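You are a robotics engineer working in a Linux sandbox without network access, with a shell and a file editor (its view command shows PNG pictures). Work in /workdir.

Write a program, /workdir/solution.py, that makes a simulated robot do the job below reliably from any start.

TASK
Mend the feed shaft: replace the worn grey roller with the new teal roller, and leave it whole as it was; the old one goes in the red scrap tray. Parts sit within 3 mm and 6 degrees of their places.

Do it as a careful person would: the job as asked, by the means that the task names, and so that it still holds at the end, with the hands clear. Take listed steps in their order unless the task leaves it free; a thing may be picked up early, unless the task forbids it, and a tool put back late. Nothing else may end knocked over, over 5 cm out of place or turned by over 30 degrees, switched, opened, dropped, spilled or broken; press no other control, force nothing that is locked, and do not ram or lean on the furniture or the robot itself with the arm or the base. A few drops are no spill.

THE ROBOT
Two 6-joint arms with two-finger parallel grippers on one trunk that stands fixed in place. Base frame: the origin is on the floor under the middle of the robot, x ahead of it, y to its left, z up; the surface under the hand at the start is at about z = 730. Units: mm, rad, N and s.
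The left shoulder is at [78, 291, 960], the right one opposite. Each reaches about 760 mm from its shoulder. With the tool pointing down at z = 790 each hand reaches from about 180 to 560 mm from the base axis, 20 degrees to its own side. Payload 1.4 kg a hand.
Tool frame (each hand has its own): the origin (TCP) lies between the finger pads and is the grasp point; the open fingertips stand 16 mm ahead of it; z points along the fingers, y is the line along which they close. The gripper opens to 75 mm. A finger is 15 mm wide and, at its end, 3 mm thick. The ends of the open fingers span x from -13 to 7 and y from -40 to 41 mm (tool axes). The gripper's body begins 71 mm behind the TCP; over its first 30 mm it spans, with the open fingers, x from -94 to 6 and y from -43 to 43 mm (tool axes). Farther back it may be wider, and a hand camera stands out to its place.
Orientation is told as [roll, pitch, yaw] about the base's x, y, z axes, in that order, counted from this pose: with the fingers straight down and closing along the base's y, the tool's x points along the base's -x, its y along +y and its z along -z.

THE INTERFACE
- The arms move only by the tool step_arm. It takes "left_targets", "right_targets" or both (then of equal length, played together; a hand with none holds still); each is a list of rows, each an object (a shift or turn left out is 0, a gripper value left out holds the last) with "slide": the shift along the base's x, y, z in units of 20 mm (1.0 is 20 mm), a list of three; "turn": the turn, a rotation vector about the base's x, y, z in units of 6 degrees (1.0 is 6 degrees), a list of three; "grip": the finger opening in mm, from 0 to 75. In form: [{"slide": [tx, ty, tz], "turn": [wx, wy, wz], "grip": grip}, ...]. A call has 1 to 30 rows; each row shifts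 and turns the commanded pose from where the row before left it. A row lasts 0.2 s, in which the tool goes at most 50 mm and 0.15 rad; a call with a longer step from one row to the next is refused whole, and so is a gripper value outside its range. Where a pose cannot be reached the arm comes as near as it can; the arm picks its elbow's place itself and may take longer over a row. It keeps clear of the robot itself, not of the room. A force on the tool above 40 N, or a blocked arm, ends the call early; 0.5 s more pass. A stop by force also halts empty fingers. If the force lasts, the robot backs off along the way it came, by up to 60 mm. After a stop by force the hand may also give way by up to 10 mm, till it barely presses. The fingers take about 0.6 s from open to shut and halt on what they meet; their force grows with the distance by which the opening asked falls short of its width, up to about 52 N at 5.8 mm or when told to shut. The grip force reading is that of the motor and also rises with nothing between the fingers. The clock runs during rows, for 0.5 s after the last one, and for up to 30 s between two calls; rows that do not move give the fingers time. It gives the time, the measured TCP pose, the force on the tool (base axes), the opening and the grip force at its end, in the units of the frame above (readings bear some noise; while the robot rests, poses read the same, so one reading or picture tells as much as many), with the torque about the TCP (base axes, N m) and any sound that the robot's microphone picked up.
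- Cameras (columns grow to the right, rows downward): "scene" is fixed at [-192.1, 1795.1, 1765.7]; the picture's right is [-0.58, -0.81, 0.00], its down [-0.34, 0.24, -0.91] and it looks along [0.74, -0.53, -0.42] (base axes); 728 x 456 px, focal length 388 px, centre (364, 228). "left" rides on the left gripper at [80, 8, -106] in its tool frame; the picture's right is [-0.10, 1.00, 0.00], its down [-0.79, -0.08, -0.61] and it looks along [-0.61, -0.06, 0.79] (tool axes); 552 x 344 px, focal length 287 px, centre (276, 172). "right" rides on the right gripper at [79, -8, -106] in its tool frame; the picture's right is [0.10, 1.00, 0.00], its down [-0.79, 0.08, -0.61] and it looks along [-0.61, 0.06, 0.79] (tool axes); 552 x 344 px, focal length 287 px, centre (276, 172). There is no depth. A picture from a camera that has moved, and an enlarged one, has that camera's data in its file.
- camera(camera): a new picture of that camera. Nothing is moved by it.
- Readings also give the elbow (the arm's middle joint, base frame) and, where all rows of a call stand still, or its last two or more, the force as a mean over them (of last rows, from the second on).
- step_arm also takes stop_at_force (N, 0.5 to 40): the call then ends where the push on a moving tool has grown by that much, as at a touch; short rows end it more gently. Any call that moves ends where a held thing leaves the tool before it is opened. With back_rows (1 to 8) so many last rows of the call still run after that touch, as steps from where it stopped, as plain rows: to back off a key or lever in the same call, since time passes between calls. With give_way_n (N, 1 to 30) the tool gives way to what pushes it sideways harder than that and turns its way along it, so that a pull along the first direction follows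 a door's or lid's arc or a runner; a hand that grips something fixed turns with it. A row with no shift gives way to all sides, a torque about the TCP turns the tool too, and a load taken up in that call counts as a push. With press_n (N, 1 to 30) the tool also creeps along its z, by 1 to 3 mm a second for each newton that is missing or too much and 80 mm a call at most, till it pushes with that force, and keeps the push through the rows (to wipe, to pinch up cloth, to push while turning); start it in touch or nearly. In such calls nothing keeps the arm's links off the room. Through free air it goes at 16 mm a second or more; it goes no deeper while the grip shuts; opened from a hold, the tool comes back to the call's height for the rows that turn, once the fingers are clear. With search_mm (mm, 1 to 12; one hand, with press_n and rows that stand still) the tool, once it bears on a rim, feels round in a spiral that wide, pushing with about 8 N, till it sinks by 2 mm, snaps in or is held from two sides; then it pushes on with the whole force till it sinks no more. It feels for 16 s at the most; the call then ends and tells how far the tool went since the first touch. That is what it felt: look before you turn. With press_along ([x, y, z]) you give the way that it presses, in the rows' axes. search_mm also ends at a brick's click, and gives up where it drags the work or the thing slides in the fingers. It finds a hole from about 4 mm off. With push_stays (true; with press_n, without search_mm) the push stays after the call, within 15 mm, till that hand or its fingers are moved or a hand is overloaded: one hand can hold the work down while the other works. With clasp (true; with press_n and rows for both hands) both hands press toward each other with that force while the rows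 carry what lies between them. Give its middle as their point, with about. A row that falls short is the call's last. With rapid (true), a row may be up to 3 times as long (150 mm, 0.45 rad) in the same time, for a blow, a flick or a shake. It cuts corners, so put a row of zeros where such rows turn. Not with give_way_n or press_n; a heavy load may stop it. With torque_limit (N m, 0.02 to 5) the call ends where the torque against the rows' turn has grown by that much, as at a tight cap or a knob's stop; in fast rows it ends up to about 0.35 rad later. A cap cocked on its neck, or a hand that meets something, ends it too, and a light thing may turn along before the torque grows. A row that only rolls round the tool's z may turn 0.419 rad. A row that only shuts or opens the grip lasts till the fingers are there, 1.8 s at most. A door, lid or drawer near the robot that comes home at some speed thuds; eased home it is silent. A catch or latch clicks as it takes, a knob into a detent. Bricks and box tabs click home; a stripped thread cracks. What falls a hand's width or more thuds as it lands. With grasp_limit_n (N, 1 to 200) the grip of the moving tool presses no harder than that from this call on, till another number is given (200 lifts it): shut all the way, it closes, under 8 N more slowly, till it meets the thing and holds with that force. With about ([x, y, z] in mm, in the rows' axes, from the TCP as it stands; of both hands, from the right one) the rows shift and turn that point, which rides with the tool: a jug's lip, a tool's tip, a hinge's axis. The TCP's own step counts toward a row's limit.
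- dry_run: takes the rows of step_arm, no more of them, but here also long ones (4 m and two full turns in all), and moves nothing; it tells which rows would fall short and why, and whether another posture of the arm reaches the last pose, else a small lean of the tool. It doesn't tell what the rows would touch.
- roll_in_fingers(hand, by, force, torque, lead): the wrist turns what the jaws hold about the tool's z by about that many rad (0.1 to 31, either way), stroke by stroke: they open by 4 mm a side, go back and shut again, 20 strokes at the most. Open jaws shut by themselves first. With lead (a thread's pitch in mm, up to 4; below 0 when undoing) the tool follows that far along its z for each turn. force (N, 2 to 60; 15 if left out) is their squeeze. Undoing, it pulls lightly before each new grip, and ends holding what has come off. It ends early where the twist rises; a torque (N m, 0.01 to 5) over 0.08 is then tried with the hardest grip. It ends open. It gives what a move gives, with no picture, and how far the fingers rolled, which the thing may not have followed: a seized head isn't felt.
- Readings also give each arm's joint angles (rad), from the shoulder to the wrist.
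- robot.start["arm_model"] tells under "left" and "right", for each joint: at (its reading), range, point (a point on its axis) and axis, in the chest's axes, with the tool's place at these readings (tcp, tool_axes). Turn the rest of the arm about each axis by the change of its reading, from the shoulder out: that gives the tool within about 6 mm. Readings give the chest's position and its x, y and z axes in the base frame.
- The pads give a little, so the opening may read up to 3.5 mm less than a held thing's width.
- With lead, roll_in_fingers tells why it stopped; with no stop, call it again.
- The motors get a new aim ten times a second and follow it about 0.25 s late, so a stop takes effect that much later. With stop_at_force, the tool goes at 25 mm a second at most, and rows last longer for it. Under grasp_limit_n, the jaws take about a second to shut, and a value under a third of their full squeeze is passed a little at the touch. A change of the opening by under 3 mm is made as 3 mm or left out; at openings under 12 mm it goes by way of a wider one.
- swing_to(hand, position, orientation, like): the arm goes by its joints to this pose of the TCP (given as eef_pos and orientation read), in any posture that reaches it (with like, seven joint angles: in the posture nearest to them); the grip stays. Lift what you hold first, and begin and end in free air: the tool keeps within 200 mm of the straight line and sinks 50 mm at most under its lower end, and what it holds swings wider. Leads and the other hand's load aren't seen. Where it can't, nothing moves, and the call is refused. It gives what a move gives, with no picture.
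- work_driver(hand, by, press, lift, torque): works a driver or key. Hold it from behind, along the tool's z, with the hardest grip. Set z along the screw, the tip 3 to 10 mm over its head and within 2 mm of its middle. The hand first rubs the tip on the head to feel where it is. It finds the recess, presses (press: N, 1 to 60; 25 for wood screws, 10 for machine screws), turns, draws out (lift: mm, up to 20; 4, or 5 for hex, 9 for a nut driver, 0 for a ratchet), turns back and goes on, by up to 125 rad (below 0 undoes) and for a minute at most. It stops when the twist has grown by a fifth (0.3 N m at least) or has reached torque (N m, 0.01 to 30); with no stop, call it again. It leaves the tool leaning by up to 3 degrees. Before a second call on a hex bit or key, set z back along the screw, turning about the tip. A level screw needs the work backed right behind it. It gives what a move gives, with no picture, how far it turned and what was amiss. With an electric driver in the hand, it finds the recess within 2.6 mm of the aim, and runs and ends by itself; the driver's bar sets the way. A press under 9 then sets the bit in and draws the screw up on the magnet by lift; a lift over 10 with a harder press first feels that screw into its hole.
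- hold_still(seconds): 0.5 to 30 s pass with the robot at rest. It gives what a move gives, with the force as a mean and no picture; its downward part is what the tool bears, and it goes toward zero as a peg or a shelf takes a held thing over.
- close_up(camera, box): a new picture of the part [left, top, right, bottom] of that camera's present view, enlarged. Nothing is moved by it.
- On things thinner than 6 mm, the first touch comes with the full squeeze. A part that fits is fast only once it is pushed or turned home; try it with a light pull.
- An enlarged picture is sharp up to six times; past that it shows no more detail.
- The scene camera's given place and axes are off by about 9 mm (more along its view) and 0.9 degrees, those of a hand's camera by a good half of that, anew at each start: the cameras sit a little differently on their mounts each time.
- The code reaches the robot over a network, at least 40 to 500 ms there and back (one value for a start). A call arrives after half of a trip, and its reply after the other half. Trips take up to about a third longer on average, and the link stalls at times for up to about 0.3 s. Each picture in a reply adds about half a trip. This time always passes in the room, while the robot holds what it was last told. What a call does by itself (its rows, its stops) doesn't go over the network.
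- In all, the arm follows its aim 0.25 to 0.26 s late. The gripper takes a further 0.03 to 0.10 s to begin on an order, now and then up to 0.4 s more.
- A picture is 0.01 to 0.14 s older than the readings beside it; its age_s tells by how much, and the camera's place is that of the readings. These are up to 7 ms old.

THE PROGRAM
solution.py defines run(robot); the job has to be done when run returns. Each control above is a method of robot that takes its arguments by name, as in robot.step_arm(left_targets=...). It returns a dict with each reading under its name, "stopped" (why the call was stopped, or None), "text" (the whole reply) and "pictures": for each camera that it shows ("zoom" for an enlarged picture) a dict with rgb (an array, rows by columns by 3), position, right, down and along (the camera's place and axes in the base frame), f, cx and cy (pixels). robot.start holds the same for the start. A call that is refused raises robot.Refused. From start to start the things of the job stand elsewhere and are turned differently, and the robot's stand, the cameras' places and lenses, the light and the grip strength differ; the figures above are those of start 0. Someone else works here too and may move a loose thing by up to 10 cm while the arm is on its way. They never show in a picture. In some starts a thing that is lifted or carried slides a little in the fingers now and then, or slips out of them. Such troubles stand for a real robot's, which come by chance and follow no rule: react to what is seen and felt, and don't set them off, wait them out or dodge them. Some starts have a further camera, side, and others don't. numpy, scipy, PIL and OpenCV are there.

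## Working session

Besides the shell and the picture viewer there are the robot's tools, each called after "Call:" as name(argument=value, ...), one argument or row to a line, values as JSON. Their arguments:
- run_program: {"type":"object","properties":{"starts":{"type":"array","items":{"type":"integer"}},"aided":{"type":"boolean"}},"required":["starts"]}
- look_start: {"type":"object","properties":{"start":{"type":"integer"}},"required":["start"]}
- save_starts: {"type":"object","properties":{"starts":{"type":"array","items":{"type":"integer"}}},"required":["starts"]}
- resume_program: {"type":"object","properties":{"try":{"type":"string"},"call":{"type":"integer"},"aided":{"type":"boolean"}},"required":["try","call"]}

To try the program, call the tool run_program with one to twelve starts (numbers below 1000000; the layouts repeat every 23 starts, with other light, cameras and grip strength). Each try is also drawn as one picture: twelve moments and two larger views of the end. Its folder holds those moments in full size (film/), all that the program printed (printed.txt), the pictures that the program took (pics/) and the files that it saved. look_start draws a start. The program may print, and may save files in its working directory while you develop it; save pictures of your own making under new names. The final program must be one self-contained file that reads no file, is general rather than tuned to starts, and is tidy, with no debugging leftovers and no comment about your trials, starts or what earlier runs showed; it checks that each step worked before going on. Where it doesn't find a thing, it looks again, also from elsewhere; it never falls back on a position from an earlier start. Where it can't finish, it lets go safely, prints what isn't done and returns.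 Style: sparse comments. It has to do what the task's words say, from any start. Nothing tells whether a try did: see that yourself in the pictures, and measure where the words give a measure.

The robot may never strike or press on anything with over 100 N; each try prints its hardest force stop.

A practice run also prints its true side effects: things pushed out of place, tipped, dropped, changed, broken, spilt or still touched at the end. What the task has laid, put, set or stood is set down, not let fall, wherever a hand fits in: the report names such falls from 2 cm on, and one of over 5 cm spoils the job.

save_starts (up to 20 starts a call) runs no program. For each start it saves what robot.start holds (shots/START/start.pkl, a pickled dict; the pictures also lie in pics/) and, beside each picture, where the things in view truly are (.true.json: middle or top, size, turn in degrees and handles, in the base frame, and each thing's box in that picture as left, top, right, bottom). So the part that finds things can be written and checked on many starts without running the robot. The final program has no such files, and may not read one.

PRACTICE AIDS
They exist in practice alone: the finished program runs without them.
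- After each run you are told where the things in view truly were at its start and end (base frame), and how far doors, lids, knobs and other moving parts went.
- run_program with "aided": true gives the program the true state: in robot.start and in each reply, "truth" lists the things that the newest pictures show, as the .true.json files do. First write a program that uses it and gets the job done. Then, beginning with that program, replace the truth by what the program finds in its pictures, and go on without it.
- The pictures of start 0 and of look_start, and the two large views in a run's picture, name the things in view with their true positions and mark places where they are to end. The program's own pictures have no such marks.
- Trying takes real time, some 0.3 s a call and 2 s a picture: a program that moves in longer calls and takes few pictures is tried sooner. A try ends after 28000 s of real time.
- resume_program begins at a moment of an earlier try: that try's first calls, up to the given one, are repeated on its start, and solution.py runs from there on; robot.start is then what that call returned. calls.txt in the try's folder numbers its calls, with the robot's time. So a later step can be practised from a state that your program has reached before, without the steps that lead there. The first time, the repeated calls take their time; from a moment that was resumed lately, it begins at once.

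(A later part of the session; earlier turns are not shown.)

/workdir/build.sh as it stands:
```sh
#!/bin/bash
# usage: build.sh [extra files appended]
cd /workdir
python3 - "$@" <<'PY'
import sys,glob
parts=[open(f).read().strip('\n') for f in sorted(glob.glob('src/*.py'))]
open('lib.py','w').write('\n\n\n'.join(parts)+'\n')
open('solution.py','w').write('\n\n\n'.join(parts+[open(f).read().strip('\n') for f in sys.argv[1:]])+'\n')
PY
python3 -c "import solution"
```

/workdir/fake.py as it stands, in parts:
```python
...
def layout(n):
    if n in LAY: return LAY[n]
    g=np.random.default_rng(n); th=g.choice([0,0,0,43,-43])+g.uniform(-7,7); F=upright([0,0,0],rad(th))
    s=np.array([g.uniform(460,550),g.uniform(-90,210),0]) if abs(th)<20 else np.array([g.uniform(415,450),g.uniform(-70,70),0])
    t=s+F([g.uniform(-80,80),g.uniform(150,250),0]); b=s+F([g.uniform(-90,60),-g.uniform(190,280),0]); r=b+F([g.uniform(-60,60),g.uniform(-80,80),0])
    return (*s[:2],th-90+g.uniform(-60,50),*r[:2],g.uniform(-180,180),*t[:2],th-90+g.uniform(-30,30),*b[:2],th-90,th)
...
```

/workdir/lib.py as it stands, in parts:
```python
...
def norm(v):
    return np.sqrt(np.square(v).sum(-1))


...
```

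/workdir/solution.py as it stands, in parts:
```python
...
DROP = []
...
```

```bash
cd /workdir; cat devlib.py; cat exp.py; cat /tmp/pl.sh; cat /tmp/fk.sh; cat /tmp/ty.py
```

```text
import pickle, time
np.set_printoptions(precision=2, suppress=True, linewidth=200)


def overlay(view, shape, pose, s=1, reach=2.5):
    im = cv2.resize((255 * (view.rgb[..., ::-1] / 255.) ** .7).astype('u1'), None, fx=s, fy=s, interpolation=cv2.INTER_CUBIC)
    P, T, _ = seen_edges(view, shape, pose, 3 * view.grain(pose.p))
    if len(P):
        q, n, w = view.edges(pose(P), T @ pose.R.T, reach); u = view.project(pose(P)); e = ((u - q) * n).sum(1)
        for a, b, c in zip(u, e, w):
            cv2.circle(im, tuple(np.round((a + .5) * s - .5).astype(int).tolist()), 1 if s > 1 else 0, (0, 255, 0) if abs(b) < 1 and c > .3 else (0, 0, 255), -1)
    return im


def sheet(ims, out, cols=3):
    h = max(i.shape[0] for i in ims); w = max(i.shape[1] for i in ims)
    M = np.zeros(((len(ims) + cols - 1) // cols * h, cols * w, 3), 'u1')
    for k, i in enumerate(ims):
        M[k // cols * h:k // cols * h + i.shape[0], k % cols * w:k % cols * w + i.shape[1]] = i
    cv2.imwrite(out, M)


def ps(p):
    return '%s tilt %s%s yaw %.0f' % (p.p.round(1), np.degrees(p.axis[:2]).round(1), '' if p.axis[2] > .9 else ' z%.2f' % p.axis[2], np.degrees(p.yaw))


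NC, MOST = [0], [560]


class Done(BaseException):
    pass


PARTS = dict(WORN=WORN, NEW=NEW, SPACER=SPACER, FEED=FEED, GEAR=GEAR, CAP=CAP)


def dry(x):
    t = type(x).__name__
    if t == 'Pose': return ('@P', x.p, x.R)
    if t == 'Part': return ('@T', x.name)
    if t == 'Hand': return ('@H', x.side)
    if t == 'Solid': return ('@O', tuple(x))
    if t == 'TableMap': return ('@M', x.__dict__)
    if t == 'Shot': return ('@S', dry(list(x._replace(picture=dict(x.picture, rgb=None)))))
    if t == 'dict': return {dry(k): dry(v) for k, v in x.items()}
    if t in ('list', 'tuple', 'set'): return type(x)(dry(v) for v in x)
    return x


def wet(x, job=None):
    if type(x) is tuple and x and isinstance(x[0], str) and x[0][:1] == '@':
        if x[0] == '@P': return Pose(*x[1:])
        if x[0] == '@T': return next(p for p in PARTS.values() if p.name == x[1])
        if x[0] == '@H': return getattr(job, x[1])
        if x[0] == '@O': return Solid(*x[1])
        if x[0] == '@M': m = TableMap.__new__(TableMap); m.__dict__.update(x[1]); return m
        if x[0] == '@S':
            s = Shot(*wet(x[1])); s.picture['rgb'] = np.zeros((344, 552, 3), 'u1'); return s
    if type(x) is dict: return {wet(k, job): wet(v, job) for k, v in x.items()}
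    if type(x) in (list, tuple, set): return type(x)(wet(v, job) for v in x)
    return x


def state_of(c):
    return [dry({k: v for k, v in o.__dict__.items() if k not in ('robot', 'arm')}) for o in (c, c.left, c.right)]


class Spy:
    """Records every reply and state. past=(run, n): starts from that run's state after call n; robot None: replays the rest."""
    def __init__(s, robot, past=None):
        s.robot, s.states, s.past = robot, {}, []
        s.Refused = getattr(robot, 'Refused', KeyError)
        if past:
            old = pickle.load(open('/workdir/' + past[0] + '/rec.pkl', 'rb')); n = past[1]
            s.log = old[:n + 1]; s.start = s.thaw(old[0][2]); NC[0] = n
            if robot is None: s.past = old[n + 1:]
            s.job = c = Job(s); s.last = s.thaw(old[n][2])
            if n:
                s.states = {k: v for k, v in pickle.load(open('/workdir/' + past[0] + '/states.pkl', 'rb'))[0].items() if k <= n}
                for o, d in zip((c, c.left, c.right), s.states[n]): o.__dict__.update(wet(d, c))
                c.left.sounds = c.right.sounds = c.sounds
        else:
            s.last = s.start = robot.start; s.log = [('start', {}, s.freeze(s.start))]; NC[0] = 0
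            s.job = Job(s)

    def freeze(s, r):
        return dict(r, pictures={k: dict(p, rgb=cv2.imencode('.png', p['rgb'])[1].tobytes()) for k, p in r.get('pictures', {}).items()})

    def thaw(s, r):
        return dict(r, pictures={k: dict(p, rgb=cv2.imdecode(np.frombuffer(p['rgb'], 'u1'), 1)) for k, p in r.get('pictures', {}).items()})

    def mark(s):
        s.states[NC[0]] = state_of(s.job)

    def save(s):
        pickle.dump(s.log, open('rec.pkl', 'wb'))
        pickle.dump((s.states, [(n, [(v, dry(c), b) for v, c, b in vs], dry(shape), dry(r.pose), r.quality, r.share)
                                for n, vs, shape, r in FITS if not callable(shape)]), open('states.pkl', 'wb'))

    def __getattr__(s, name):
        def call(**kw):
            while s.past and name in ('camera', 'close_up') and s.past[0][0] == 'step_arm':
                s.log.append(s.past.pop(0)); NC[0] += 1; print('  (replay skips a move)')
            if s.past and name == 'step_arm' and s.past[0][0] != name:
                print('  (replay drops a move)'); return s.thaw([x for x in s.log if x[0] == name][-1][2])
            if s.past:
                item = s.past.pop(0); r = s.thaw(item[2])
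            elif s.robot is None or NC[0] > MOST[0]:
                raise Done()
            else:
                r = getattr(s.robot, name)(**kw); item = (name, kw, s.freeze(r))
            s.log.append(item); NC[0] += 1; s.last = r
            for p in r.get('pictures', {}).values(): p['call'] = NC[0]
            ex = [l for l in r['text'].split('\n') if l and not l.startswith(('left_', 'right_', 'time_s', 'chest', 'left joints', 'right joints', 'head pan', 'stops so far'))]
            if name not in ('camera', 'close_up') and (ex or r['stopped']):
                print('  !', NC[0], str(r['stopped'])[:18] if 'as was asked' in str(r['stopped']) else ' | '.join(ex).replace('; the commanded pose is now the measured one', '')[:220], [e for e in ex if 'heard' in e] if 'as was asked' in str(r['stopped']) else '')
            return r
        return call


def marking(cls, *names):
    for name in names:
        def wrapped(s, *a, _f=getattr(cls, name), **k):
            try: return _f(s, *a, **k)
            finally: (s if isinstance(s, Hand) else s.left).robot.mark()
        setattr(cls, name, wrapped)


marking(Hand, 'move', 'grip', 'close_on', 'feel_down', 'shoot')
_view_init = View.__init__


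def view_init(s, picture, *a):
    _view_init(s, picture, *a); s.call = picture.get('call')


View.__init__ = view_init


def recorded(body, past=None):
    def run(robot):
        spy = Spy(robot, past); t = time.process_time()
        try:
            body(spy.job)
        except (Done, Trouble) as e:
            import traceback; say('END', repr(e), [f.name for f in traceback.extract_tb(e.__traceback__) if f.name != 'wrapped'][2:])
        finally:
            spy.save(); say('cpu %.0f MB %d' % (time.process_time() - t, __import__('resource').getrusage(0).ru_maxrss / 1024))
    return run


QUIET = [False]


def say(*a):
    if not QUIET[0]: print('[%d]' % NC[0], *a)


def truth(robot, *names):
    return [(t['name'][-9:], t.get('centre'), t.get('yaw'), t.get('tilt')) for t in robot.last.get('truth', []) if any(n in t['name'] for n in names)]




def show(x):
    if isinstance(x, Pose): return '<' + ps(x) + '>'
    if isinstance(x, Hand): return x.side[0].upper()
    if isinstance(x, Part): return x.name.split()[-2 if 'roller' in x.name else -1]
    if isinstance(x, Grasp): return 'G(yaw %.0f pitch %.0f)' % (np.degrees(facing(x.tool)), np.degrees(np.arccos(-x.tool.axis[2])))
    if isinstance(x, float): return '%.1f' % x
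    if isinstance(x, (View, list, tuple)): return type(x).__name__
    return str(x)


FITS = []


def trace(cls, *names, enter=False):
    for name in names:
        def wrapped(s, *a, _f=getattr(cls, name), _n=name, **k):
            if enter: s.left.robot.mark(); say(_n, *map(show, a))
            n = len(FITS); r = _f(s, *a, **k)
            (s if isinstance(s, Hand) else s.left).robot.mark()
            h = next((x for x in (s,) + a if isinstance(x, Hand)), None)
            part = next((x for x in a if isinstance(x, Part)), None)
            if _n in ('gauge', 'feel_down'): c = h.robot.job; x = show(c.load_on_stand(h))
            elif _n in ('sight', 'inspect'): x = show(s.places.get(part, a[1] if _n == 'inspect' else None))
            elif _n in ('survey', 'find_stand'): x = '%s %s %d' % (show(s.stand), s.tray, len(s.stack))
            elif _n == 'find_tray': x = s.tray
            elif _n == 'see_load': x = show(h.held.inv)
            else: x = ''
            if not enter: say('  ', _n, '' if r is None or isinstance(r, View) else show(r), x, 'q', np.array([f[3].quality for f in FITS[n:]][-3:]), *(['F', h.force.round(0), 'gap', h.gap] if h else []))
            return r
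        setattr(cls, name, wrapped)


_fit = fit


def fit(views, shape, *a, **k):
    r = _fit(views, shape, *a, **k); FITS.append((NC[0], [(v.call, v.camera, list(v.blocks)) for v in views], shape, r)); return r
trace(Job, 'pick', 'set_down', 'take_off', 'scrap', 'put_on', 'press_on_top', 'press_by_sides', 'push_cap', 'find', 'recover', 'check', enter=True)
trace(Job, 'see_load', 'sight', 'inspect', 'sight_stand', 'gauge', 'pull_cap', 'hold_stand', 'find_tray', 'seated', 'survey', 'find_stand', 'threaded', 'watch')
trace(Hand, 'touch_down', 'close_on', 'feel_down')
MOST[0] = 640
DROPS = {(500, 103): (GEAR, 'set_down'), (480, 20): (NEW, 'put_on'), (466, -89): (CAP, 'put_on'), (465, 207): (FEED, 'set_down'), (513, 86): (WORN, 'scrap')}
DROP = []
_play = Hand.play


def play(s, rows, **k):
    import traceback
    names = [f.name for f in traceback.extract_stack()]
    if DROP and s.load is DROP[0][0] and 'travel' in names and DROP[0][1] in names and len(rows) > 6:
        DROP.clear(); n = min(10, int(len(rows) * .55)); _play(s, rows[:n]); say('TEST DROP', ps(s.pose))
        _play(s, [{'grip': min(s.gap + 14, 75)}, {}, {}]); s.rebase()
        return _play(s, [{'grip': 0.}, {}])
    return _play(s, rows, **k)


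Hand.play = play


def body(c):
    for t in c.left.robot.start.get('truth', []):
        if 'stand' in t['name'] or 'shaft' in t['name']:
            DROP.extend(v for k, v in DROPS.items() if norm(np.array(t['centre'][:2]) - k) < 9 and not DROP)
    say('drop', [(p.name, w) for p, w in DROP])
    c.work(); c.finish(); say('undone', list(c.left_undone()), 'setbacks', c.setbacks)


run = recorded(body)
#!/bin/bash
# pl.sh RUN from to
grep -vE '^  ! [0-9]+ stops so far[^|]*$' /workdir/runs/$1/printed.txt | sed -E 's/ *\| stops so far: [0-9]+, the hardest at [0-9]+ N//; s/stops so far: [0-9]+, the hardest at [0-9]+ N \| //; s/  +/ /g' | awk -v a=${2:-0} -v b=${3:-9999} '{ if (match($0,/[0-9]+/) && ($0 ~ /^\[/ || $0 ~ /^ !/)) n=substr($0,RSTART,RLENGTH)+0; if (n>=a && n<=b) print }' | cut -c1-170
#!/bin/bash
# fk.sh A B opts : two ranges in parallel
cd /workdir; export OMP_NUM_THREADS=1 OPENBLAS_NUM_THREADS=1; a=$1; b=$2; shift; shift
python3 fake.py $a "$@" > /tmp/f1.txt 2>&1 & python3 fake.py $b "$@" > /tmp/f2.txt 2>&1; wait; cat /tmp/f1.txt /tmp/f2.txt
exec(open('/tmp/ld.py').read())
import re
def true_yaws(run):
    return None
for run in (sys.argv[1:] or RUNS):
    log,states,fits=load(run); out=[]
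    for n,l in sorted(events(run,'sight_stand')+events(run,'find_stand')):
        c=job_at(run,n); part=WORN if WORN in c.stack else NEW if (NEW in c.stack or 'seated' in ''.join(x for m,x in events(run,'seated') if m==n)) else None
        if not part: continue
        v=view_of(run,n); sol=[part.body]
        best=max((fit([v],sol,c.seat(part)*upright(0*UP,rad(t)),(.7,1,.001,.2)) for t in (-8,0,8)),key=lambda f:f.evidence)
        flat=np.degrees(wrap(bearing(v.camera.p-c.stand.p)-c.stand.yaw))
        out.append('%d%s%s %.0f(%.2f,%.0f)'%(n,log[n][1]['camera'][0],part.name[0],np.degrees(wrap(best.pose.yaw-c.stand.yaw)),best.quality,flat))
    print(run[4:],'yaw %.1f'%np.degrees(c.stand.yaw),' '.join(out))
```

```bash
cd /workdir; cat fake.py
```

```text
"""fake.py layouts... [drop=PART] [seed=N] [v]: kinematic stand-in with perfect sight, to check the planning."""
import sys,pickle,time
exec(open('/workdir/lib.py').read())
np.set_printoptions(precision=1,suppress=True,linewidth=200)
START=pickle.load(open('/workdir/shots/0/start.pkl','rb'))
LAY={0:(500,103,-129,428,-133,-110,490,319,-73,407,-167,-85,0),1:(480,20,-81,491,-262,-4,521,194,-125,546,-271,-97,0),2:(419,-61,-51,602,-52,120,302,103,-43,614,-139,-32,43),
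3:(466,-89,-143,435,-288,-26,541,163,-92,465,-308,-84,0),4:(465,207,-98,440,-126,-48,491,363,-97,459,-33,-91,0),5:(464,80,-99,591,-199,153,513,288,-78,490,-129,-80,0),
6:(513,86,-44,388,-211,-142,440,284,-126,426,-188,-72,0),7:(526,65,-85,446,-215,74,453,281,-117,457,-127,-93,0),8:(479,37,-136,434,-271,71,546,205,-114,505,-227,-105,0),
9:(442,64,-77,645,-122,156,304,193,-33,610,-150,-45,45),10:(547,94,-133,529,-225,-28,498,243,-87,509,-136,-82,0),11:(464,1,-98,399,-255,-8,396,152,-112,383,-231,-76,7),
12:(472,-76,-124,545,-277,-154,465,127,-94,447,-287,-63,0),13:(440,51,-12,624,-154,-153,285,161,-50,601,-194,-48,44),14:(473,148,-91,398,-24,161,422,336,-95,380,-96,-73,-5),
15:(470,191,-55,450,-90,39,521,351,-72,502,-15,-82,0),16:(472,-8,-82,430,-259,179,457,166,-78,508,-277,-78,0),17:(478,63,-108,393,-240,-47,479,259,-87,408,-147,-96,10),
18:(434,35,-86,400,-174,-173,613,128,-145,336,-149,-148,-40),19:(478,106,-153,494,-103,-151,579,323,-67,533,-147,-102,0)}
def layout(n):
    if n in LAY: return LAY[n]
    g=np.random.default_rng(n); th=g.choice([0,0,0,43,-43])+g.uniform(-7,7); F=upright([0,0,0],rad(th))
    s=np.array([g.uniform(460,550),g.uniform(-90,210),0]) if abs(th)<20 else np.array([g.uniform(415,450),g.uniform(-70,70),0])
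    t=s+F([g.uniform(-80,80),g.uniform(150,250),0]); b=s+F([g.uniform(-90,60),-g.uniform(190,280),0]); r=b+F([g.uniform(-60,60),g.uniform(-80,80),0])
    return (*s[:2],th-90+g.uniform(-60,50),*r[:2],g.uniform(-180,180),*t[:2],th-90+g.uniform(-30,30),*b[:2],th-90,th)
class Refused(Exception): pass
class World:
    Refused=Refused
    def __init__(s,n,opt):
        L=layout(n); s.start=START; s.opt=opt; s.g=np.random.default_rng(n+100*int(opt.get('seed',0))); s.notes=[]; s.edges=[]; s.calls=0; s.t=0; s.picks=0
        s.stand=upright([L[0],L[1],TABLE],rad(L[2]-90)); s.tray=upright([L[6],L[7],TABLE],rad(L[8])); s.board=upright([L[9],L[10],TABLE],rad(L[11])); s.frame=upright(s.stand.p,rad(L[12]))
        s.at={p:s.stand*Pose(UP*p.seat) for p in [WORN]+MENDED[1:]}; s.at[NEW]=upright([L[3],L[4],TABLE+9],rad(L[5]-90))
        if n in (5,12): s.at[NEW]=NEW.resting(np.r_[L[3:5],TABLE],spin(np.cross(UP,unit(np.r_[L[3:5],TABLE]-s.board.p))*rad(30 if n==5 else 42))@s.at[NEW].R)
        s.h={}; s.leaf=96 if n in (11,14) or n>20 and n%4==0 else 160; s.edge=-105 if abs(L[12])>20 else -160
    def note(s,*a):
        m=' '.join(map(str,a))+' @'+s.where()
        if m not in s.notes: s.notes.append(m)
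        if 'v' in s.opt: print('   !',m)
    def where(s):
        f=sys._getframe(); o=[]
        while f:
            if f.f_code.co_name in 'pick lower take_off put_on press_on_top push_cap face hold_stand free_stand withdraw retreat'.split(): o.append(f.f_code.co_name)
            f=f.f_back
        return '<'.join(o)
    def solid(s,P):
        f=s.frame.inv(P); t=s.tray.inv(P); b=s.board.inv(P); a=norm((P-s.stand.p)[:,:2]); z=f[:,2]
        m=np.abs(t[:,:2]).max(1)
        return dict(leaflet=(abs(f[:,1])<210)&(f[:,0]>s.leaf+z*.5)&(f[:,0]<290)&(z<266),table=z<-3,tray=(m<61)&(m>55)&(z<32),
                    board=(abs(b[:,0])<100)&(abs(b[:,1])<80)&(z<6),stand=(a<44)&(z<12)|(a<4)&(z<116))
    def floor(s,p): 
        return TABLE+(9 if (np.abs(s.board.inv(p)[:2])<[100,80]).all() else 4 if np.abs(s.tray.inv(p)[:2]).max()<58 else 0)
    def settle(s,part):
        p=s.at[part]; m=p(part.middle); f=np.r_[m[:2],s.floor(m)]
        if norm((p.p-s.stand.p)[:2])<6 and p.axis[2]>.98: s.at[part]=s.stand*Pose(UP*part.seat); return
        if p(part.corners)[:,2].min()-f[2]>10: s.note('dropped',part.name)
        if abs(p.axis[2])>np.cos(rad(27 if part is not GEAR else 60)): R=swing(p.axis*np.sign(p.axis[2]),UP)@p.R
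        else: R=swing(p.axis,unit(p.axis*[1,1,0]))@p.R
        if part.flatted and abs(R[2,2])<.5: R=spin(R[:,2]*0)@max((spin(R[:,2]*a)@R for a in rad(np.arange(0,360,3))),key=lambda Q:Q[2,0]*np.sign(R[2,0]+.6))
        s.at[part]=part.resting(f,R)
    def step_arm(s,left_targets=None,right_targets=None,**o):
        side='left' if left_targets else 'right'; H=getattr(s.job,side); S=s.h.setdefault(side,dict(pose=H.read,gap=75,load=None)); text='';stopped=None; s.calls+=1; s.t+=.7
        for k,row in enumerate(left_targets or right_targets):
            s.t+=.2; p=S['pose']
            if 'grip' in row:
                if row['grip']>0:
                    S['gap']=row['grip']
                    if S['load']: s.settle(S['load']); S['load']=None
                else:
                    S['gap']=0
                    for part,pl in s.at.items():
                        if norm(pl(part.middle)-p([0,0,10]))<19 and (part is H_wants[0]):
                            S.update(load=part,held=p.inv*pl,gap=np.ptp(pl(part.corners)@p.R[:,1])-1); s.picks+=1
            if 'slide' in row:
                new=Pose(p.p+20*np.array(row['slide']),spin(np.array(row['turn'])*rad(6))@p.R); q,miss=H.arm.inverse(new); w=new.p-210*new.axis
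                if miss>1.5 or H.arm.meets_body(new,-12): s.note('short',side,'miss %.0f'%miss,w.round()); text='out of reach'; break
                if S['load'] and 'stop_at_force' in o and (new*S['held'])(S['load'].corners)[:,2].min()<s.floor(new.p)-.5: stopped='force'; break
                S['pose']=p=new; S['q']=q; P=p(gripper_points(round(S['gap'])))
                if S['load']: P=np.vstack([P,(p*S['held'])(S['load'].corners)+3*UP])
                for name,hit in s.solid(P).items():
                    if hit.any() and 'stand' not in (name*(S['gap']==0 or bool(S['load']))): s.note('HIT',name,side)
                for part,pl in s.at.items():
                    l=pl.inv(P)
                    if part is not S['load'] and not any(T['load'] is part for T in s.h.values()) and ((norm(l[:,:2])<min(part.body.radius,part.body.flat)-1)&(l[:,2]>1)&(l[:,2]<part.body.high-1)).any() and 'press_on_top' not in s.where(): s.note('HIT',part.name,side)
                O=H.other; d=KDTree(O.read(gripper_points(round(O.gap)))).query(P)[0].min()
                if d<8 and 'take_off' not in s.where(): s.note('HIT other hand')
                A=lambda h,t:np.linspace(t.p-120*t.axis,t.p-250*t.axis,6)
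                if norm(A(H,p)[:,None]-A(O,O.read)).min()<110: s.note('wrists near')
            if 'press_n' in o and S['load']: S['pose']=p-UP*min(80,(p*S['held']).p[2]-TABLE-S['load'].seat)
            if S['load']: s.at[S['load']]=S['pose']*S['held']
        if S['load'] and S['load'].name.startswith(s.opt.get('drop','#')) and s.at[S['load']].p[2]>TABLE+135 and (S['load'] is NEW or s.g.random()<.3):
            part=S['load']; s.opt=dict(s.opt,drop='#'); S.update(load=None,gap=0)
            while True:
                f=s.frame([s.g.uniform(s.edge+20,70),s.g.uniform(-220,220),0])
                if norm(f-s.stand.p)>70 and all(norm((f-x.p)[:2])>45 for x in s.at.values()) and norm(f-s.tray.p)>100: break
            R=part.rests(); R=R[s.g.integers(len(R))] if s.g.random()<.7 else R[s.g.integers(2)]
            s.at[part]=part.resting(np.r_[f[:2],s.floor(f)],R); s.note('(slip)',part.name,s.at[part].p.round(),s.at[part].axis)
        r=dict(text=text,stopped=stopped)
        if s.opt.get('snap','push_cap') in s.where() and 'push_cap' in s.where(): r['heard']='snap'
        for h in s.job.hands:
            T=s.h.setdefault(h.side,dict(pose=h.read,gap=75,load=None)); q=np.zeros(7); q[JOINTS]=T.get('q',h.q)
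            r.update({h.side+'_'+k:v for k,v in dict(eef_pos=T['pose'].p,orientation=Rotation.from_matrix(T['pose'].R@attitude(0,0).T).as_euler('xyz'),finger_gap=T['gap'],finger_force=0,ft_force=[0,0,0]).items()}); r[h.side+'_joint angles']=q
        return r
H_wants=[None]
_c=Hand.close_on
def close_on(h,part,*a): H_wants[0]=part; _c(h,part,*a); H_wants[0]=None
Hand.close_on=close_on
_aim=Hand.aim; Hand.aim=lambda h,g,push=0:_aim(h,g+(np.array(push)[2]>10)*20*UP if np.ndim(push) else g)
def fake_shoot(h,point=None,span=None):
    h.robot.t+=.5; P=dict(START['pictures'][h.side]); r=Hand(h.robot,h.side,[]) if not hasattr(h,'cam') else None
    if r: r.other=h.other; h.cam=r.framed(P).camera
    return Shot(P,h.cam,h.read,h.q,h.gap,(h.other.read,h.other.q,h.other.gap))
Hand.shoot=fake_shoot
class Fake(Job):
    def survey(s):
        W=s.W; s.scan(); s.stand=W.stand; s.tray=W.tray.p+4*UP; m=s.table=TableMap.__new__(TableMap); m.centre=s.stand.p
        shape=[2*r//m.STEP+1 for r in m.REACH]; C=grid(*[(r,m.STEP) for r in m.REACH],(0,1))+s.stand.p+5*UP; so=W.solid(C); f=W.frame.inv(C)
        free=~so['leaflet']&~so['board']&(np.abs(W.tray.inv(C)[:,:2]).max(1)>68)&(f[:,0]>W.edge)&(C[:,0]>230)&(abs(f[:,1])<430)&(f[:,0]<np.where(abs(f[:,1])<260,W.leaf,250))
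        m.room=m.STEP*inside(free.reshape(shape)); m.board=m.STEP*inside(so['board'].reshape(shape)); m.foreign,m.inland=m.sort_out()
    def sight_stand(s,hand):
        v=hand.look()
        if hand.load: v=v.without((hand.pose*hand.held)(hand.load.corners))
        a=seen_edges(v,STAND,s.stand,2)[2]; b=seen_edges(v,assembly(s.stack),s.stand,2)[2]
        if a<.35 or b<.45: s.W.note('stand poorly seen %.2f %.2f'%(a,b))
    def seated(s,view,part): return norm(s.W.at[part].p-s.seat(part).p)<4
    def see_load(s,hand): hand.seen=hand.held=s.W.h[hand.side]['held']
    def gauge(s,hand):
        if not s.watched: s.W.note('unwatched',hand.load.name)
        else:
            a=seen_edges(hand.other.look(),hand.load.solids,hand.pose*hand.held,2)[2]
            if a<.05: s.W.note('load poorly seen %.1f'%a,hand.load.name)
    def sight(s,hand,part):
        p=s.W.at[part]; a=seen_edges(hand.look(),part.solids,p,2)[2]
        if a<.5: s.W.note('part poorly seen %.1f'%a,part.name)
        if norm(p(part.middle)-s.places[part](part.middle))>20 or abs(p.axis@s.places[part].axis)<.95: s.lose(part,p(part.middle)); return False
        s.places[part]=Pose(p.p,s.places[part].R) if p.axis@s.places[part].axis>.99 else s.places[part]; return True
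    def find(s,part):
        p=s.W.at[part]; n=0; point=p(part.middle)
        for hand in sorted(s.hands,key=lambda hand:norm(hand.shoulder-point)):
            for turn in (-30,30):
                if n<2 and s.face(hand,point,turn): n+=s.past_stand(hand.look()).shows(point[None])[0]
        if n<2: s.W.note('views',n,part.name); raise Trouble('not found')
        s.places[part]=p*Pose(UP*part.length,spin([np.pi,0,0])) if part.reversible and p.axis[2]<-.5 else p; s.W.at[part]=s.places[part]
    def find_tray(s,hand):
        if not s.face(hand,s.tray,distance=380): raise Trouble('tray view')
        if hand.look().shows(s.W.tray(grid((60,60),(60,60),(0,1))+32*UP)).sum()<7: s.W.note('tray poorly seen')
    def find_stand(s):
        for turn in (25,-25):
            if not s.face(s.left,s.stand(70*UP),turn,290): s.W.note('no stand view')
    def set_down(s,hand,place):
        t=hand.carrying(place); s.W.edges.append(int(s.W.frame.inv(place.p)[0]-s.W.edge))
        if 'v' in s.W.opt and s.W.opt.get('drop','#')=='#': print('   down',place.p,place.axis,'pitch %.0f facing %.0f'%tuple(np.degrees([np.arcsin(-t.R[2,0]),facing(t)])))
        super().set_down(hand,place)
    def pick(s,hand,part,g):
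        if 'v' in s.W.opt and s.W.opt.get('drop','#')=='#' and part not in s.stack: print('pick',hand.side,part.name,s.places[part].p,s.places[part].axis,'yaw %.0f pitch %.0f facing %.0f strain %.0f'%tuple(np.degrees([s.places[part].yaw,np.arcsin((s.places[part]*g.tool).R[2,0]*-1),facing(s.places[part]*g.tool),strain(hand,s.places[part]*g.tool)])))
        if not part.keyed and stands(s.places[part]): s.W.at[part]=Pose(s.W.at[part].p,s.places[part].R)
        super().pick(hand,part,g)
        if s.W.picks>int(s.W.opt.get('max',18)): s.setbacks=99; raise Trouble('too many')
def one(n,opt):
    W=World(n,opt); j=W.job=Fake(W); j.W=W; t=time.time()
    global print
    P=print; print=lambda *a:W.notes.append(' '.join(map(str,a))) if a[0]=='Setback:' and 'v' not in opt else P(*a)
    try: j.work(); j.finish()
    finally: print=P
    from collections import Counter
    P(n,'UNDONE' if list(j.left_undone()) else 'ok','picks',W.picks,W.edges[:7],'calls',W.calls,'t %.0f cpu %.0f'%(W.t,time.time()-t),'; '.join(k+'*%d'%c*(c>1) for k,c in Counter(W.notes).items())[:600],flush=True)
if __name__=='__main__':
    opt=dict((a+'=').split('=')[:2] for a in sys.argv[1:] if not a[0].isdigit())
    for a in sys.argv[1:]:
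        if a[0].isdigit():
            b=a.split('-')
            for n in range(int(b[0]),int(b[-1])+1): one(n,opt)
```

```bash
cd /workdir; export OMP_NUM_THREADS=1; python3 - <<'E'
import sys
sys.argv=['x']
exec(open('fake.py').read().split("if __name__")[0])
for n in (20,26,29,21,40):
    L=layout(n); print(n,np.round(L)); 
    print('  standL %.0f standR %.0f tealR %.0f tealL %.0f'%(norm(np.array(L[:2])-[60,300]),norm(np.array(L[:2])-[60,-300]),norm(np.array(L[3:5])-[60,-300]),norm(np.array(L[3:5])-[60,300])))
print()
for n in range(20):
    L=layout(n)
    print(n,'  standL %.0f standR %.0f tealR %.0f tealL %.0f'%(norm(np.array(L[:2])-[60,300]),norm(np.array(L[:2])-[60,-300]),norm(np.array(L[3:5])-[60,-300]),norm(np.array(L[3:5])-[60,300])), 'yaw',L[2]-L[12])
E
python3 fake.py 20 26 29 21 40
```

```text
20 [ 419.    3. -123.  184. -169.  -83.  517.  127. -145.  173. -147. -134.  -44.]
  standL 466 standR 470 tealR 180 tealL 485
26 [ 417.   30. -141.  238. -155.  -57.  601.  134. -109.  271. -115. -137.  -47.]
  standL 448 standR 486 tealR 230 tealL 489
29 [ 433.  -33. -106.  187. -168.   42.  493.  119. -104.  258. -176. -133.  -43.]
  standL 500 standR 459 tealR 184 tealL 485
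21 [ 524.  -63. -127.  557. -234.   62.  538.  185.  -59.  503. -264.  -89.    1.]
  standL 589 standR 521 tealR 501 tealL 730
40 [ 545.  -72. -135.  547. -256. -141.  564.  171.  -79.  537. -293.  -87.    3.]
  standL 611 standR 536 tealR 489 tealL 739

0   standL 482 standR 597 tealR 404 tealL 568 yaw -129
1   standL 505 standR 528 tealR 433 tealL 708 yaw -81
2   standL 509 standR 431 tealR 596 tealL 646 yaw -94
3   standL 562 standR 458 tealR 375 tealL 697 yaw -143
4   standL 416 standR 649 tealR 418 tealL 571 yaw -98
5   standL 460 standR 555 tealR 541 tealL 729 yaw -99
6   standL 501 standR 595 tealR 340 tealL 607 yaw -44
7   standL 522 standR 592 tealR 395 tealL 644 yaw -85
8   standL 495 standR 538 tealR 375 tealL 683 yaw -136
9   standL 449 standR 528 tealR 611 tealL 721 yaw -122
10   standL 529 standR 626 tealR 475 tealL 704 yaw -133
11   standL 503 standR 504 tealR 342 tealL 650 yaw -105
12   standL 558 standR 469 tealR 486 tealL 754 yaw -124
13   standL 454 standR 517 tealR 583 tealL 724 yaw -56
14   standL 440 standR 609 tealR 436 tealL 468 yaw -86
15   standL 424 standR 640 tealR 443 tealL 552 yaw -55
16   standL 514 standR 505 tealR 372 tealL 670 yaw -82
17   standL 481 standR 554 tealR 338 tealL 634 yaw -118
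18   standL 458 standR 502 tealR 363 tealL 583 yaw -46
19   standL 461 standR 583 tealR 477 tealL 592 yaw -153
20 UNDONE picks 5 [122, 181, 62, 150] calls 171 t 334 cpu 8 Setback: the new teal roller is out of reach*12
26 UNDONE picks 5 [205, 129, 43, 69] calls 171 t 333 cpu 7 Setback: the new teal roller is out of reach*12
29 UNDONE picks 5 [190, 52, 49, 121] calls 171 t 334 cpu 7 Setback: the new teal roller is out of reach*12
21 UNDONE picks 0 [] calls 90 t 166 cpu 2 Setback: the shaft is out of reach*12
40 UNDONE picks 0 [] calls 90 t 166 cpu 3 Setback: the shaft is out of reach*12
```

```bash
cd /workdir; cat src/b_shapes.py | sed -n 1,140p
```

```text
# edges, the outlines to rely on: s sides, b bottom, t top, n near rim, c corners of the flat, o mouth of a bore
Solid = namedtuple("Solid", "radius low high edges colour bevels flat", defaults=(None, (0, 0), np.inf))
ROUND_BORE, KEYED_BORE = Solid(4.3, 0, 0, "o"), Solid(4.3, 0, 0, "o", flat=3.3)


@dataclass(eq=False)
class Part:
    name: str
    solids: list
    seat: float  # height of its lower end above the table when on the shaft
    hold: float  # height of the fingertips on it
    pitch: float = rad(30)
    reversible: bool = True

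    def __post_init__(self):
        self.body = self.solids[0]
        self.colour = next(solid.colour for solid in self.solids if solid.colour)
        self.length = max(solid.high for solid in self.solids)
        self.middle = UP * self.length / 2
        self.flatted = self.body.flat < self.body.radius
        self.keyed = any(solid.flat < solid.radius for solid in self.solids)

    @cached_property
    def corners(self):
        return corners_of(self.solids)

    def resting(self, point, axes):
        """Its pose when it touches a level surface with its middle above a point of it."""
        return Pose(point - np.r_[(axes @ self.middle)[:2], (self.corners @ axes[2]).min()], axes)

    def foot(self, pose):
        """The point below its middle, level with its lowest corner."""
        return np.r_[pose(self.middle)[:2], pose(self.corners)[:, 2].min()]

    def pinched(self, held, gap):
        """Its pose in the tool's frame once the pads have squared and centred it."""
        across = held.R[1]
        by_flat = self.flatted and gap < self.body.radius + self.body.flat + 1
        square = across * ([0, 0, 1] if abs(across[2]) > 0.7 else [1, 0, 0] if by_flat else [1, 1, 0])
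        held = Pose(held(self.middle), held.R @ swing(unit(square), across)) * Pose(-self.middle)
        extent = held(self.corners)[:, 1]
        return held - np.array([0, extent.max() + extent.min(), 0]) / 2

    def rests(self):
        """The ways in which it can be turned when it lies still."""
        turns = [spin(UP * yaw) for yaw in rad(np.arange(0, 360, 15))]
        ends = [np.eye(3)] + [spin([np.pi, 0, 0])] * (not self.reversible)
        sides = [spin([0, -np.pi / 2, 0])] + [spin([0, np.pi / 2, 0])] * self.flatted
        return (turns if self.flatted else ends) + [turn @ side for side in sides for turn in turns]


def bored(solids, bore):
    return solids + [bore, bore._replace(low=solids[-1].high, high=solids[-1].high)]


def roller(name, colour):
    solids = [Solid(18, 0.5, 29.5, "sbtnc", colour, flat=10), Solid(8.4, 29.5, 30, "t", None, (0, 0.4))]
    return Part(name, bored(solids, KEYED_BORE), 30, 11, rad(36))


WORN, NEW = roller("worn grey roller", "grey"), roller("new teal roller", "teal")
SPACER = Part("spacer", bored([Solid(7.5, 0, 16, "sbt", "yellow", (0.3, 0.5))], ROUND_BORE), 60, 4)
FEED = Part("feed roller", bored([Solid(12, 0.7, 25.3, "sbt", "black", (0.9, 0.9)),
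                                  Solid(8, 25.3, 26, "tn", None, (0, 0.4))], ROUND_BORE), 76, 8)
GEAR = Part("gear", bored([Solid(16.9, 0, 8, "s"), Solid(8, 8, 14, "sbtn", "grey", (0, 0.4))], KEYED_BORE),
            102, 2, reversible=False)
CAP = Part("cap", [Solid(8.5, 0, 14, "sbt", "blue", (0.3, 1.2)), ROUND_BORE], 117, 3, reversible=False)
MENDED = [NEW, SPACER, FEED, GEAR, CAP]
TEETH, FIRST_GAP = 32, rad(-1.5)  # the gear's teeth, and where a gap lies from its key

BOARD, BASE_TOP, SHAFT_TOP = 9.0, 18.0, 124.0
THREADED = SHAFT_TOP - 12
STAND = [Solid(45, 2, BASE_TOP, "st", "dark", (0, 2.5)), Solid(11, BASE_TOP, 20, ""), Solid(7.5, 20, 30, "")]

# a finger's corners as (x, thickness, z) in tool axes
FINGER_EDGES = [[(5.3, 0, 16), (-5.4, 0, 16), (-19.5, 0, -0.6), (-34.3, 0, -26.2)],
                [(5.3, 0, 16), (5.7, 2.66, 16), (5.85, 7.57, -11.5), (5.8, 19.1, -38.6)]]
FINGER_BLOCKS = [[(6, 3, 16), (-6, 3, 16), (-20, 5, 0), (6, 8, -12), (-38, 14, -27), (6, 15, -27)],
                 [(-38, 14, -27), (6, 15, -27), (-95, 20, -49), (6, 38, -52), (-95, 38, -60)]]
TIP = np.array([5.5, 0, 16])
CAMERA_BLOCK = [(x, y, z) for x, z in ((0, -100), (0, -130), (96, -88), (96, -124)) for y in (-24, 24)]
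PALM = [(x, y, z) for x in (-95, 8) for y in (-45, 45) for z in (-100, -61)]


def assembly(parts):
    """The stand with these parts on its shaft."""
    solids = [s._replace(low=s.low + part.seat, high=s.high + part.seat)
              for part in parts for s in part.solids if s.edges != "o"]
    bare = solids[-1].high if solids else STAND[-1].high
    return STAND + solids + [Solid(4, bare, SHAFT_TOP - 1.5, "st", flat=3)] * (bare < SHAFT_TOP)


def unkeyed(solids):
    """The same solids without the outlines that depend on their turn."""
    return [solid._replace(edges="") if solid.flat < solid.radius else solid for solid in solids]


@lru_cache(None)
def section(solid):
    """Points round a solid's cross-section and the outward normals there."""
    corner = np.arccos(min(solid.flat / solid.radius, 1))
    angle = np.linspace(corner, 2 * np.pi - corner, 180)
    normals = np.c_[np.cos(angle), np.sin(angle), 0 * angle]
    rim = solid.radius * normals
    if corner:
        rim = np.vstack([rim, np.linspace(rim[-1], rim[0], 70)])
        normals = np.vstack([normals, np.tile([1.0, 0, 0], (70, 1))])
    return rim, normals


def corners_of(solids):
    return np.vstack([section(solid)[0][::5] + z * UP for solid in solids for z in (solid.low, solid.high)])


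def solid_edges(solid, eye, step):
    rim, normals = section(solid)
    along = normals[:, [1, 0, 2]] * [-1, 1, 0]
    ahead = ((eye - rim) * normals).sum(1)
    facing = ahead > 0
    turning = facing != np.roll(facing, 1)
    usable = np.arange(len(rim)) % max(1, round(step * 29 / solid.radius)) == 0
    if solid.edges == "o":
        out = UP if solid.high else -UP
        above = eye @ out - solid.high
        usable &= above > 0.2 * norm(eye)
        key = norm(rim) < solid.radius - 0.01
        mouth, sunk = usable & ~key, usable & (key | (above > ahead))
        points = np.vstack([(rim + 0.7 * normals)[mouth], (rim - 0.7 * out)[sunk]]) + solid.high * UP
        return points, np.vstack([along[mouth], along[sunk]])
    usable[(np.flatnonzero(turning)[:, None] + np.arange(-4, 4)) % len(rim)] = False
    lines = turning & ("s" in solid.edges)
    if "c" in solid.edges:
        lines[[0, 180]] |= facing[[0, 180]]
    low, high = solid.low + solid.bevels[0] + 0.7, solid.high - solid.bevels[1] - 0.7
    points = [(rim[lines, None] + np.arange(low, high, step)[:, None] * UP).reshape(-1, 3)]
    tangents = [np.tile(UP, (len(points[0]), 1))]
    for mark, height, sign, bevel in zip("bt", (solid.low, solid.high), (-1, 1), solid.bevels):
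        above = sign * (eye[2] - height)
        keep = usable & (mark in solid.edges) & ((facing != (above > 0)) | (above > 0) & ("n" in solid.edges))
        inner = ((ahead + above > 0) != (above > 0))[:, None]
```

```bash
cd /workdir; ./build.sh devlib.py exp_main.py; sed -i 's/MOST\[0\] = 640//' /dev/null; grep -n "MOST" exp_main.py devlib.py; sed -i 's/^trace(Hand, \(.*\))$/trace(Hand, \1)\nMOST[0] = 700/' exp_main.py; cat exp_main.py; ./build.sh devlib.py exp_main.py; grep -c "TEST DROP" solution.py; df -h /workdir /tmp; du -sh runs
```

```text
devlib.py:27:NC, MOST = [0], [560]
devlib.py:108:            elif s.robot is None or NC[0] > MOST[0]:
trace(Job, 'pick', 'set_down', 'take_off', 'scrap', 'put_on', 'press_on_top', 'press_by_sides', 'push_cap', 'find', 'recover', 'check', enter=True)
trace(Job, 'see_load', 'sight', 'inspect', 'sight_stand', 'gauge', 'pull_cap', 'hold_stand', 'find_tray', 'seated', 'survey', 'find_stand', 'threaded', 'watch')
trace(Hand, 'touch_down', 'close_on', 'feel_down')
MOST[0] = 700


def body(c):
    c.work(); c.finish(); say('undone', list(c.left_undone()), 'setbacks', c.setbacks)


run = recorded(body)
0
Filesystem      Size  Used Avail Use% Mounted on
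/dev/vda        252G  3.0G   79G   4% /
/dev/vda        252G  3.0G   79G   4% /
1.5G	runssed: couldn't edit /dev/null: not a regular file
```

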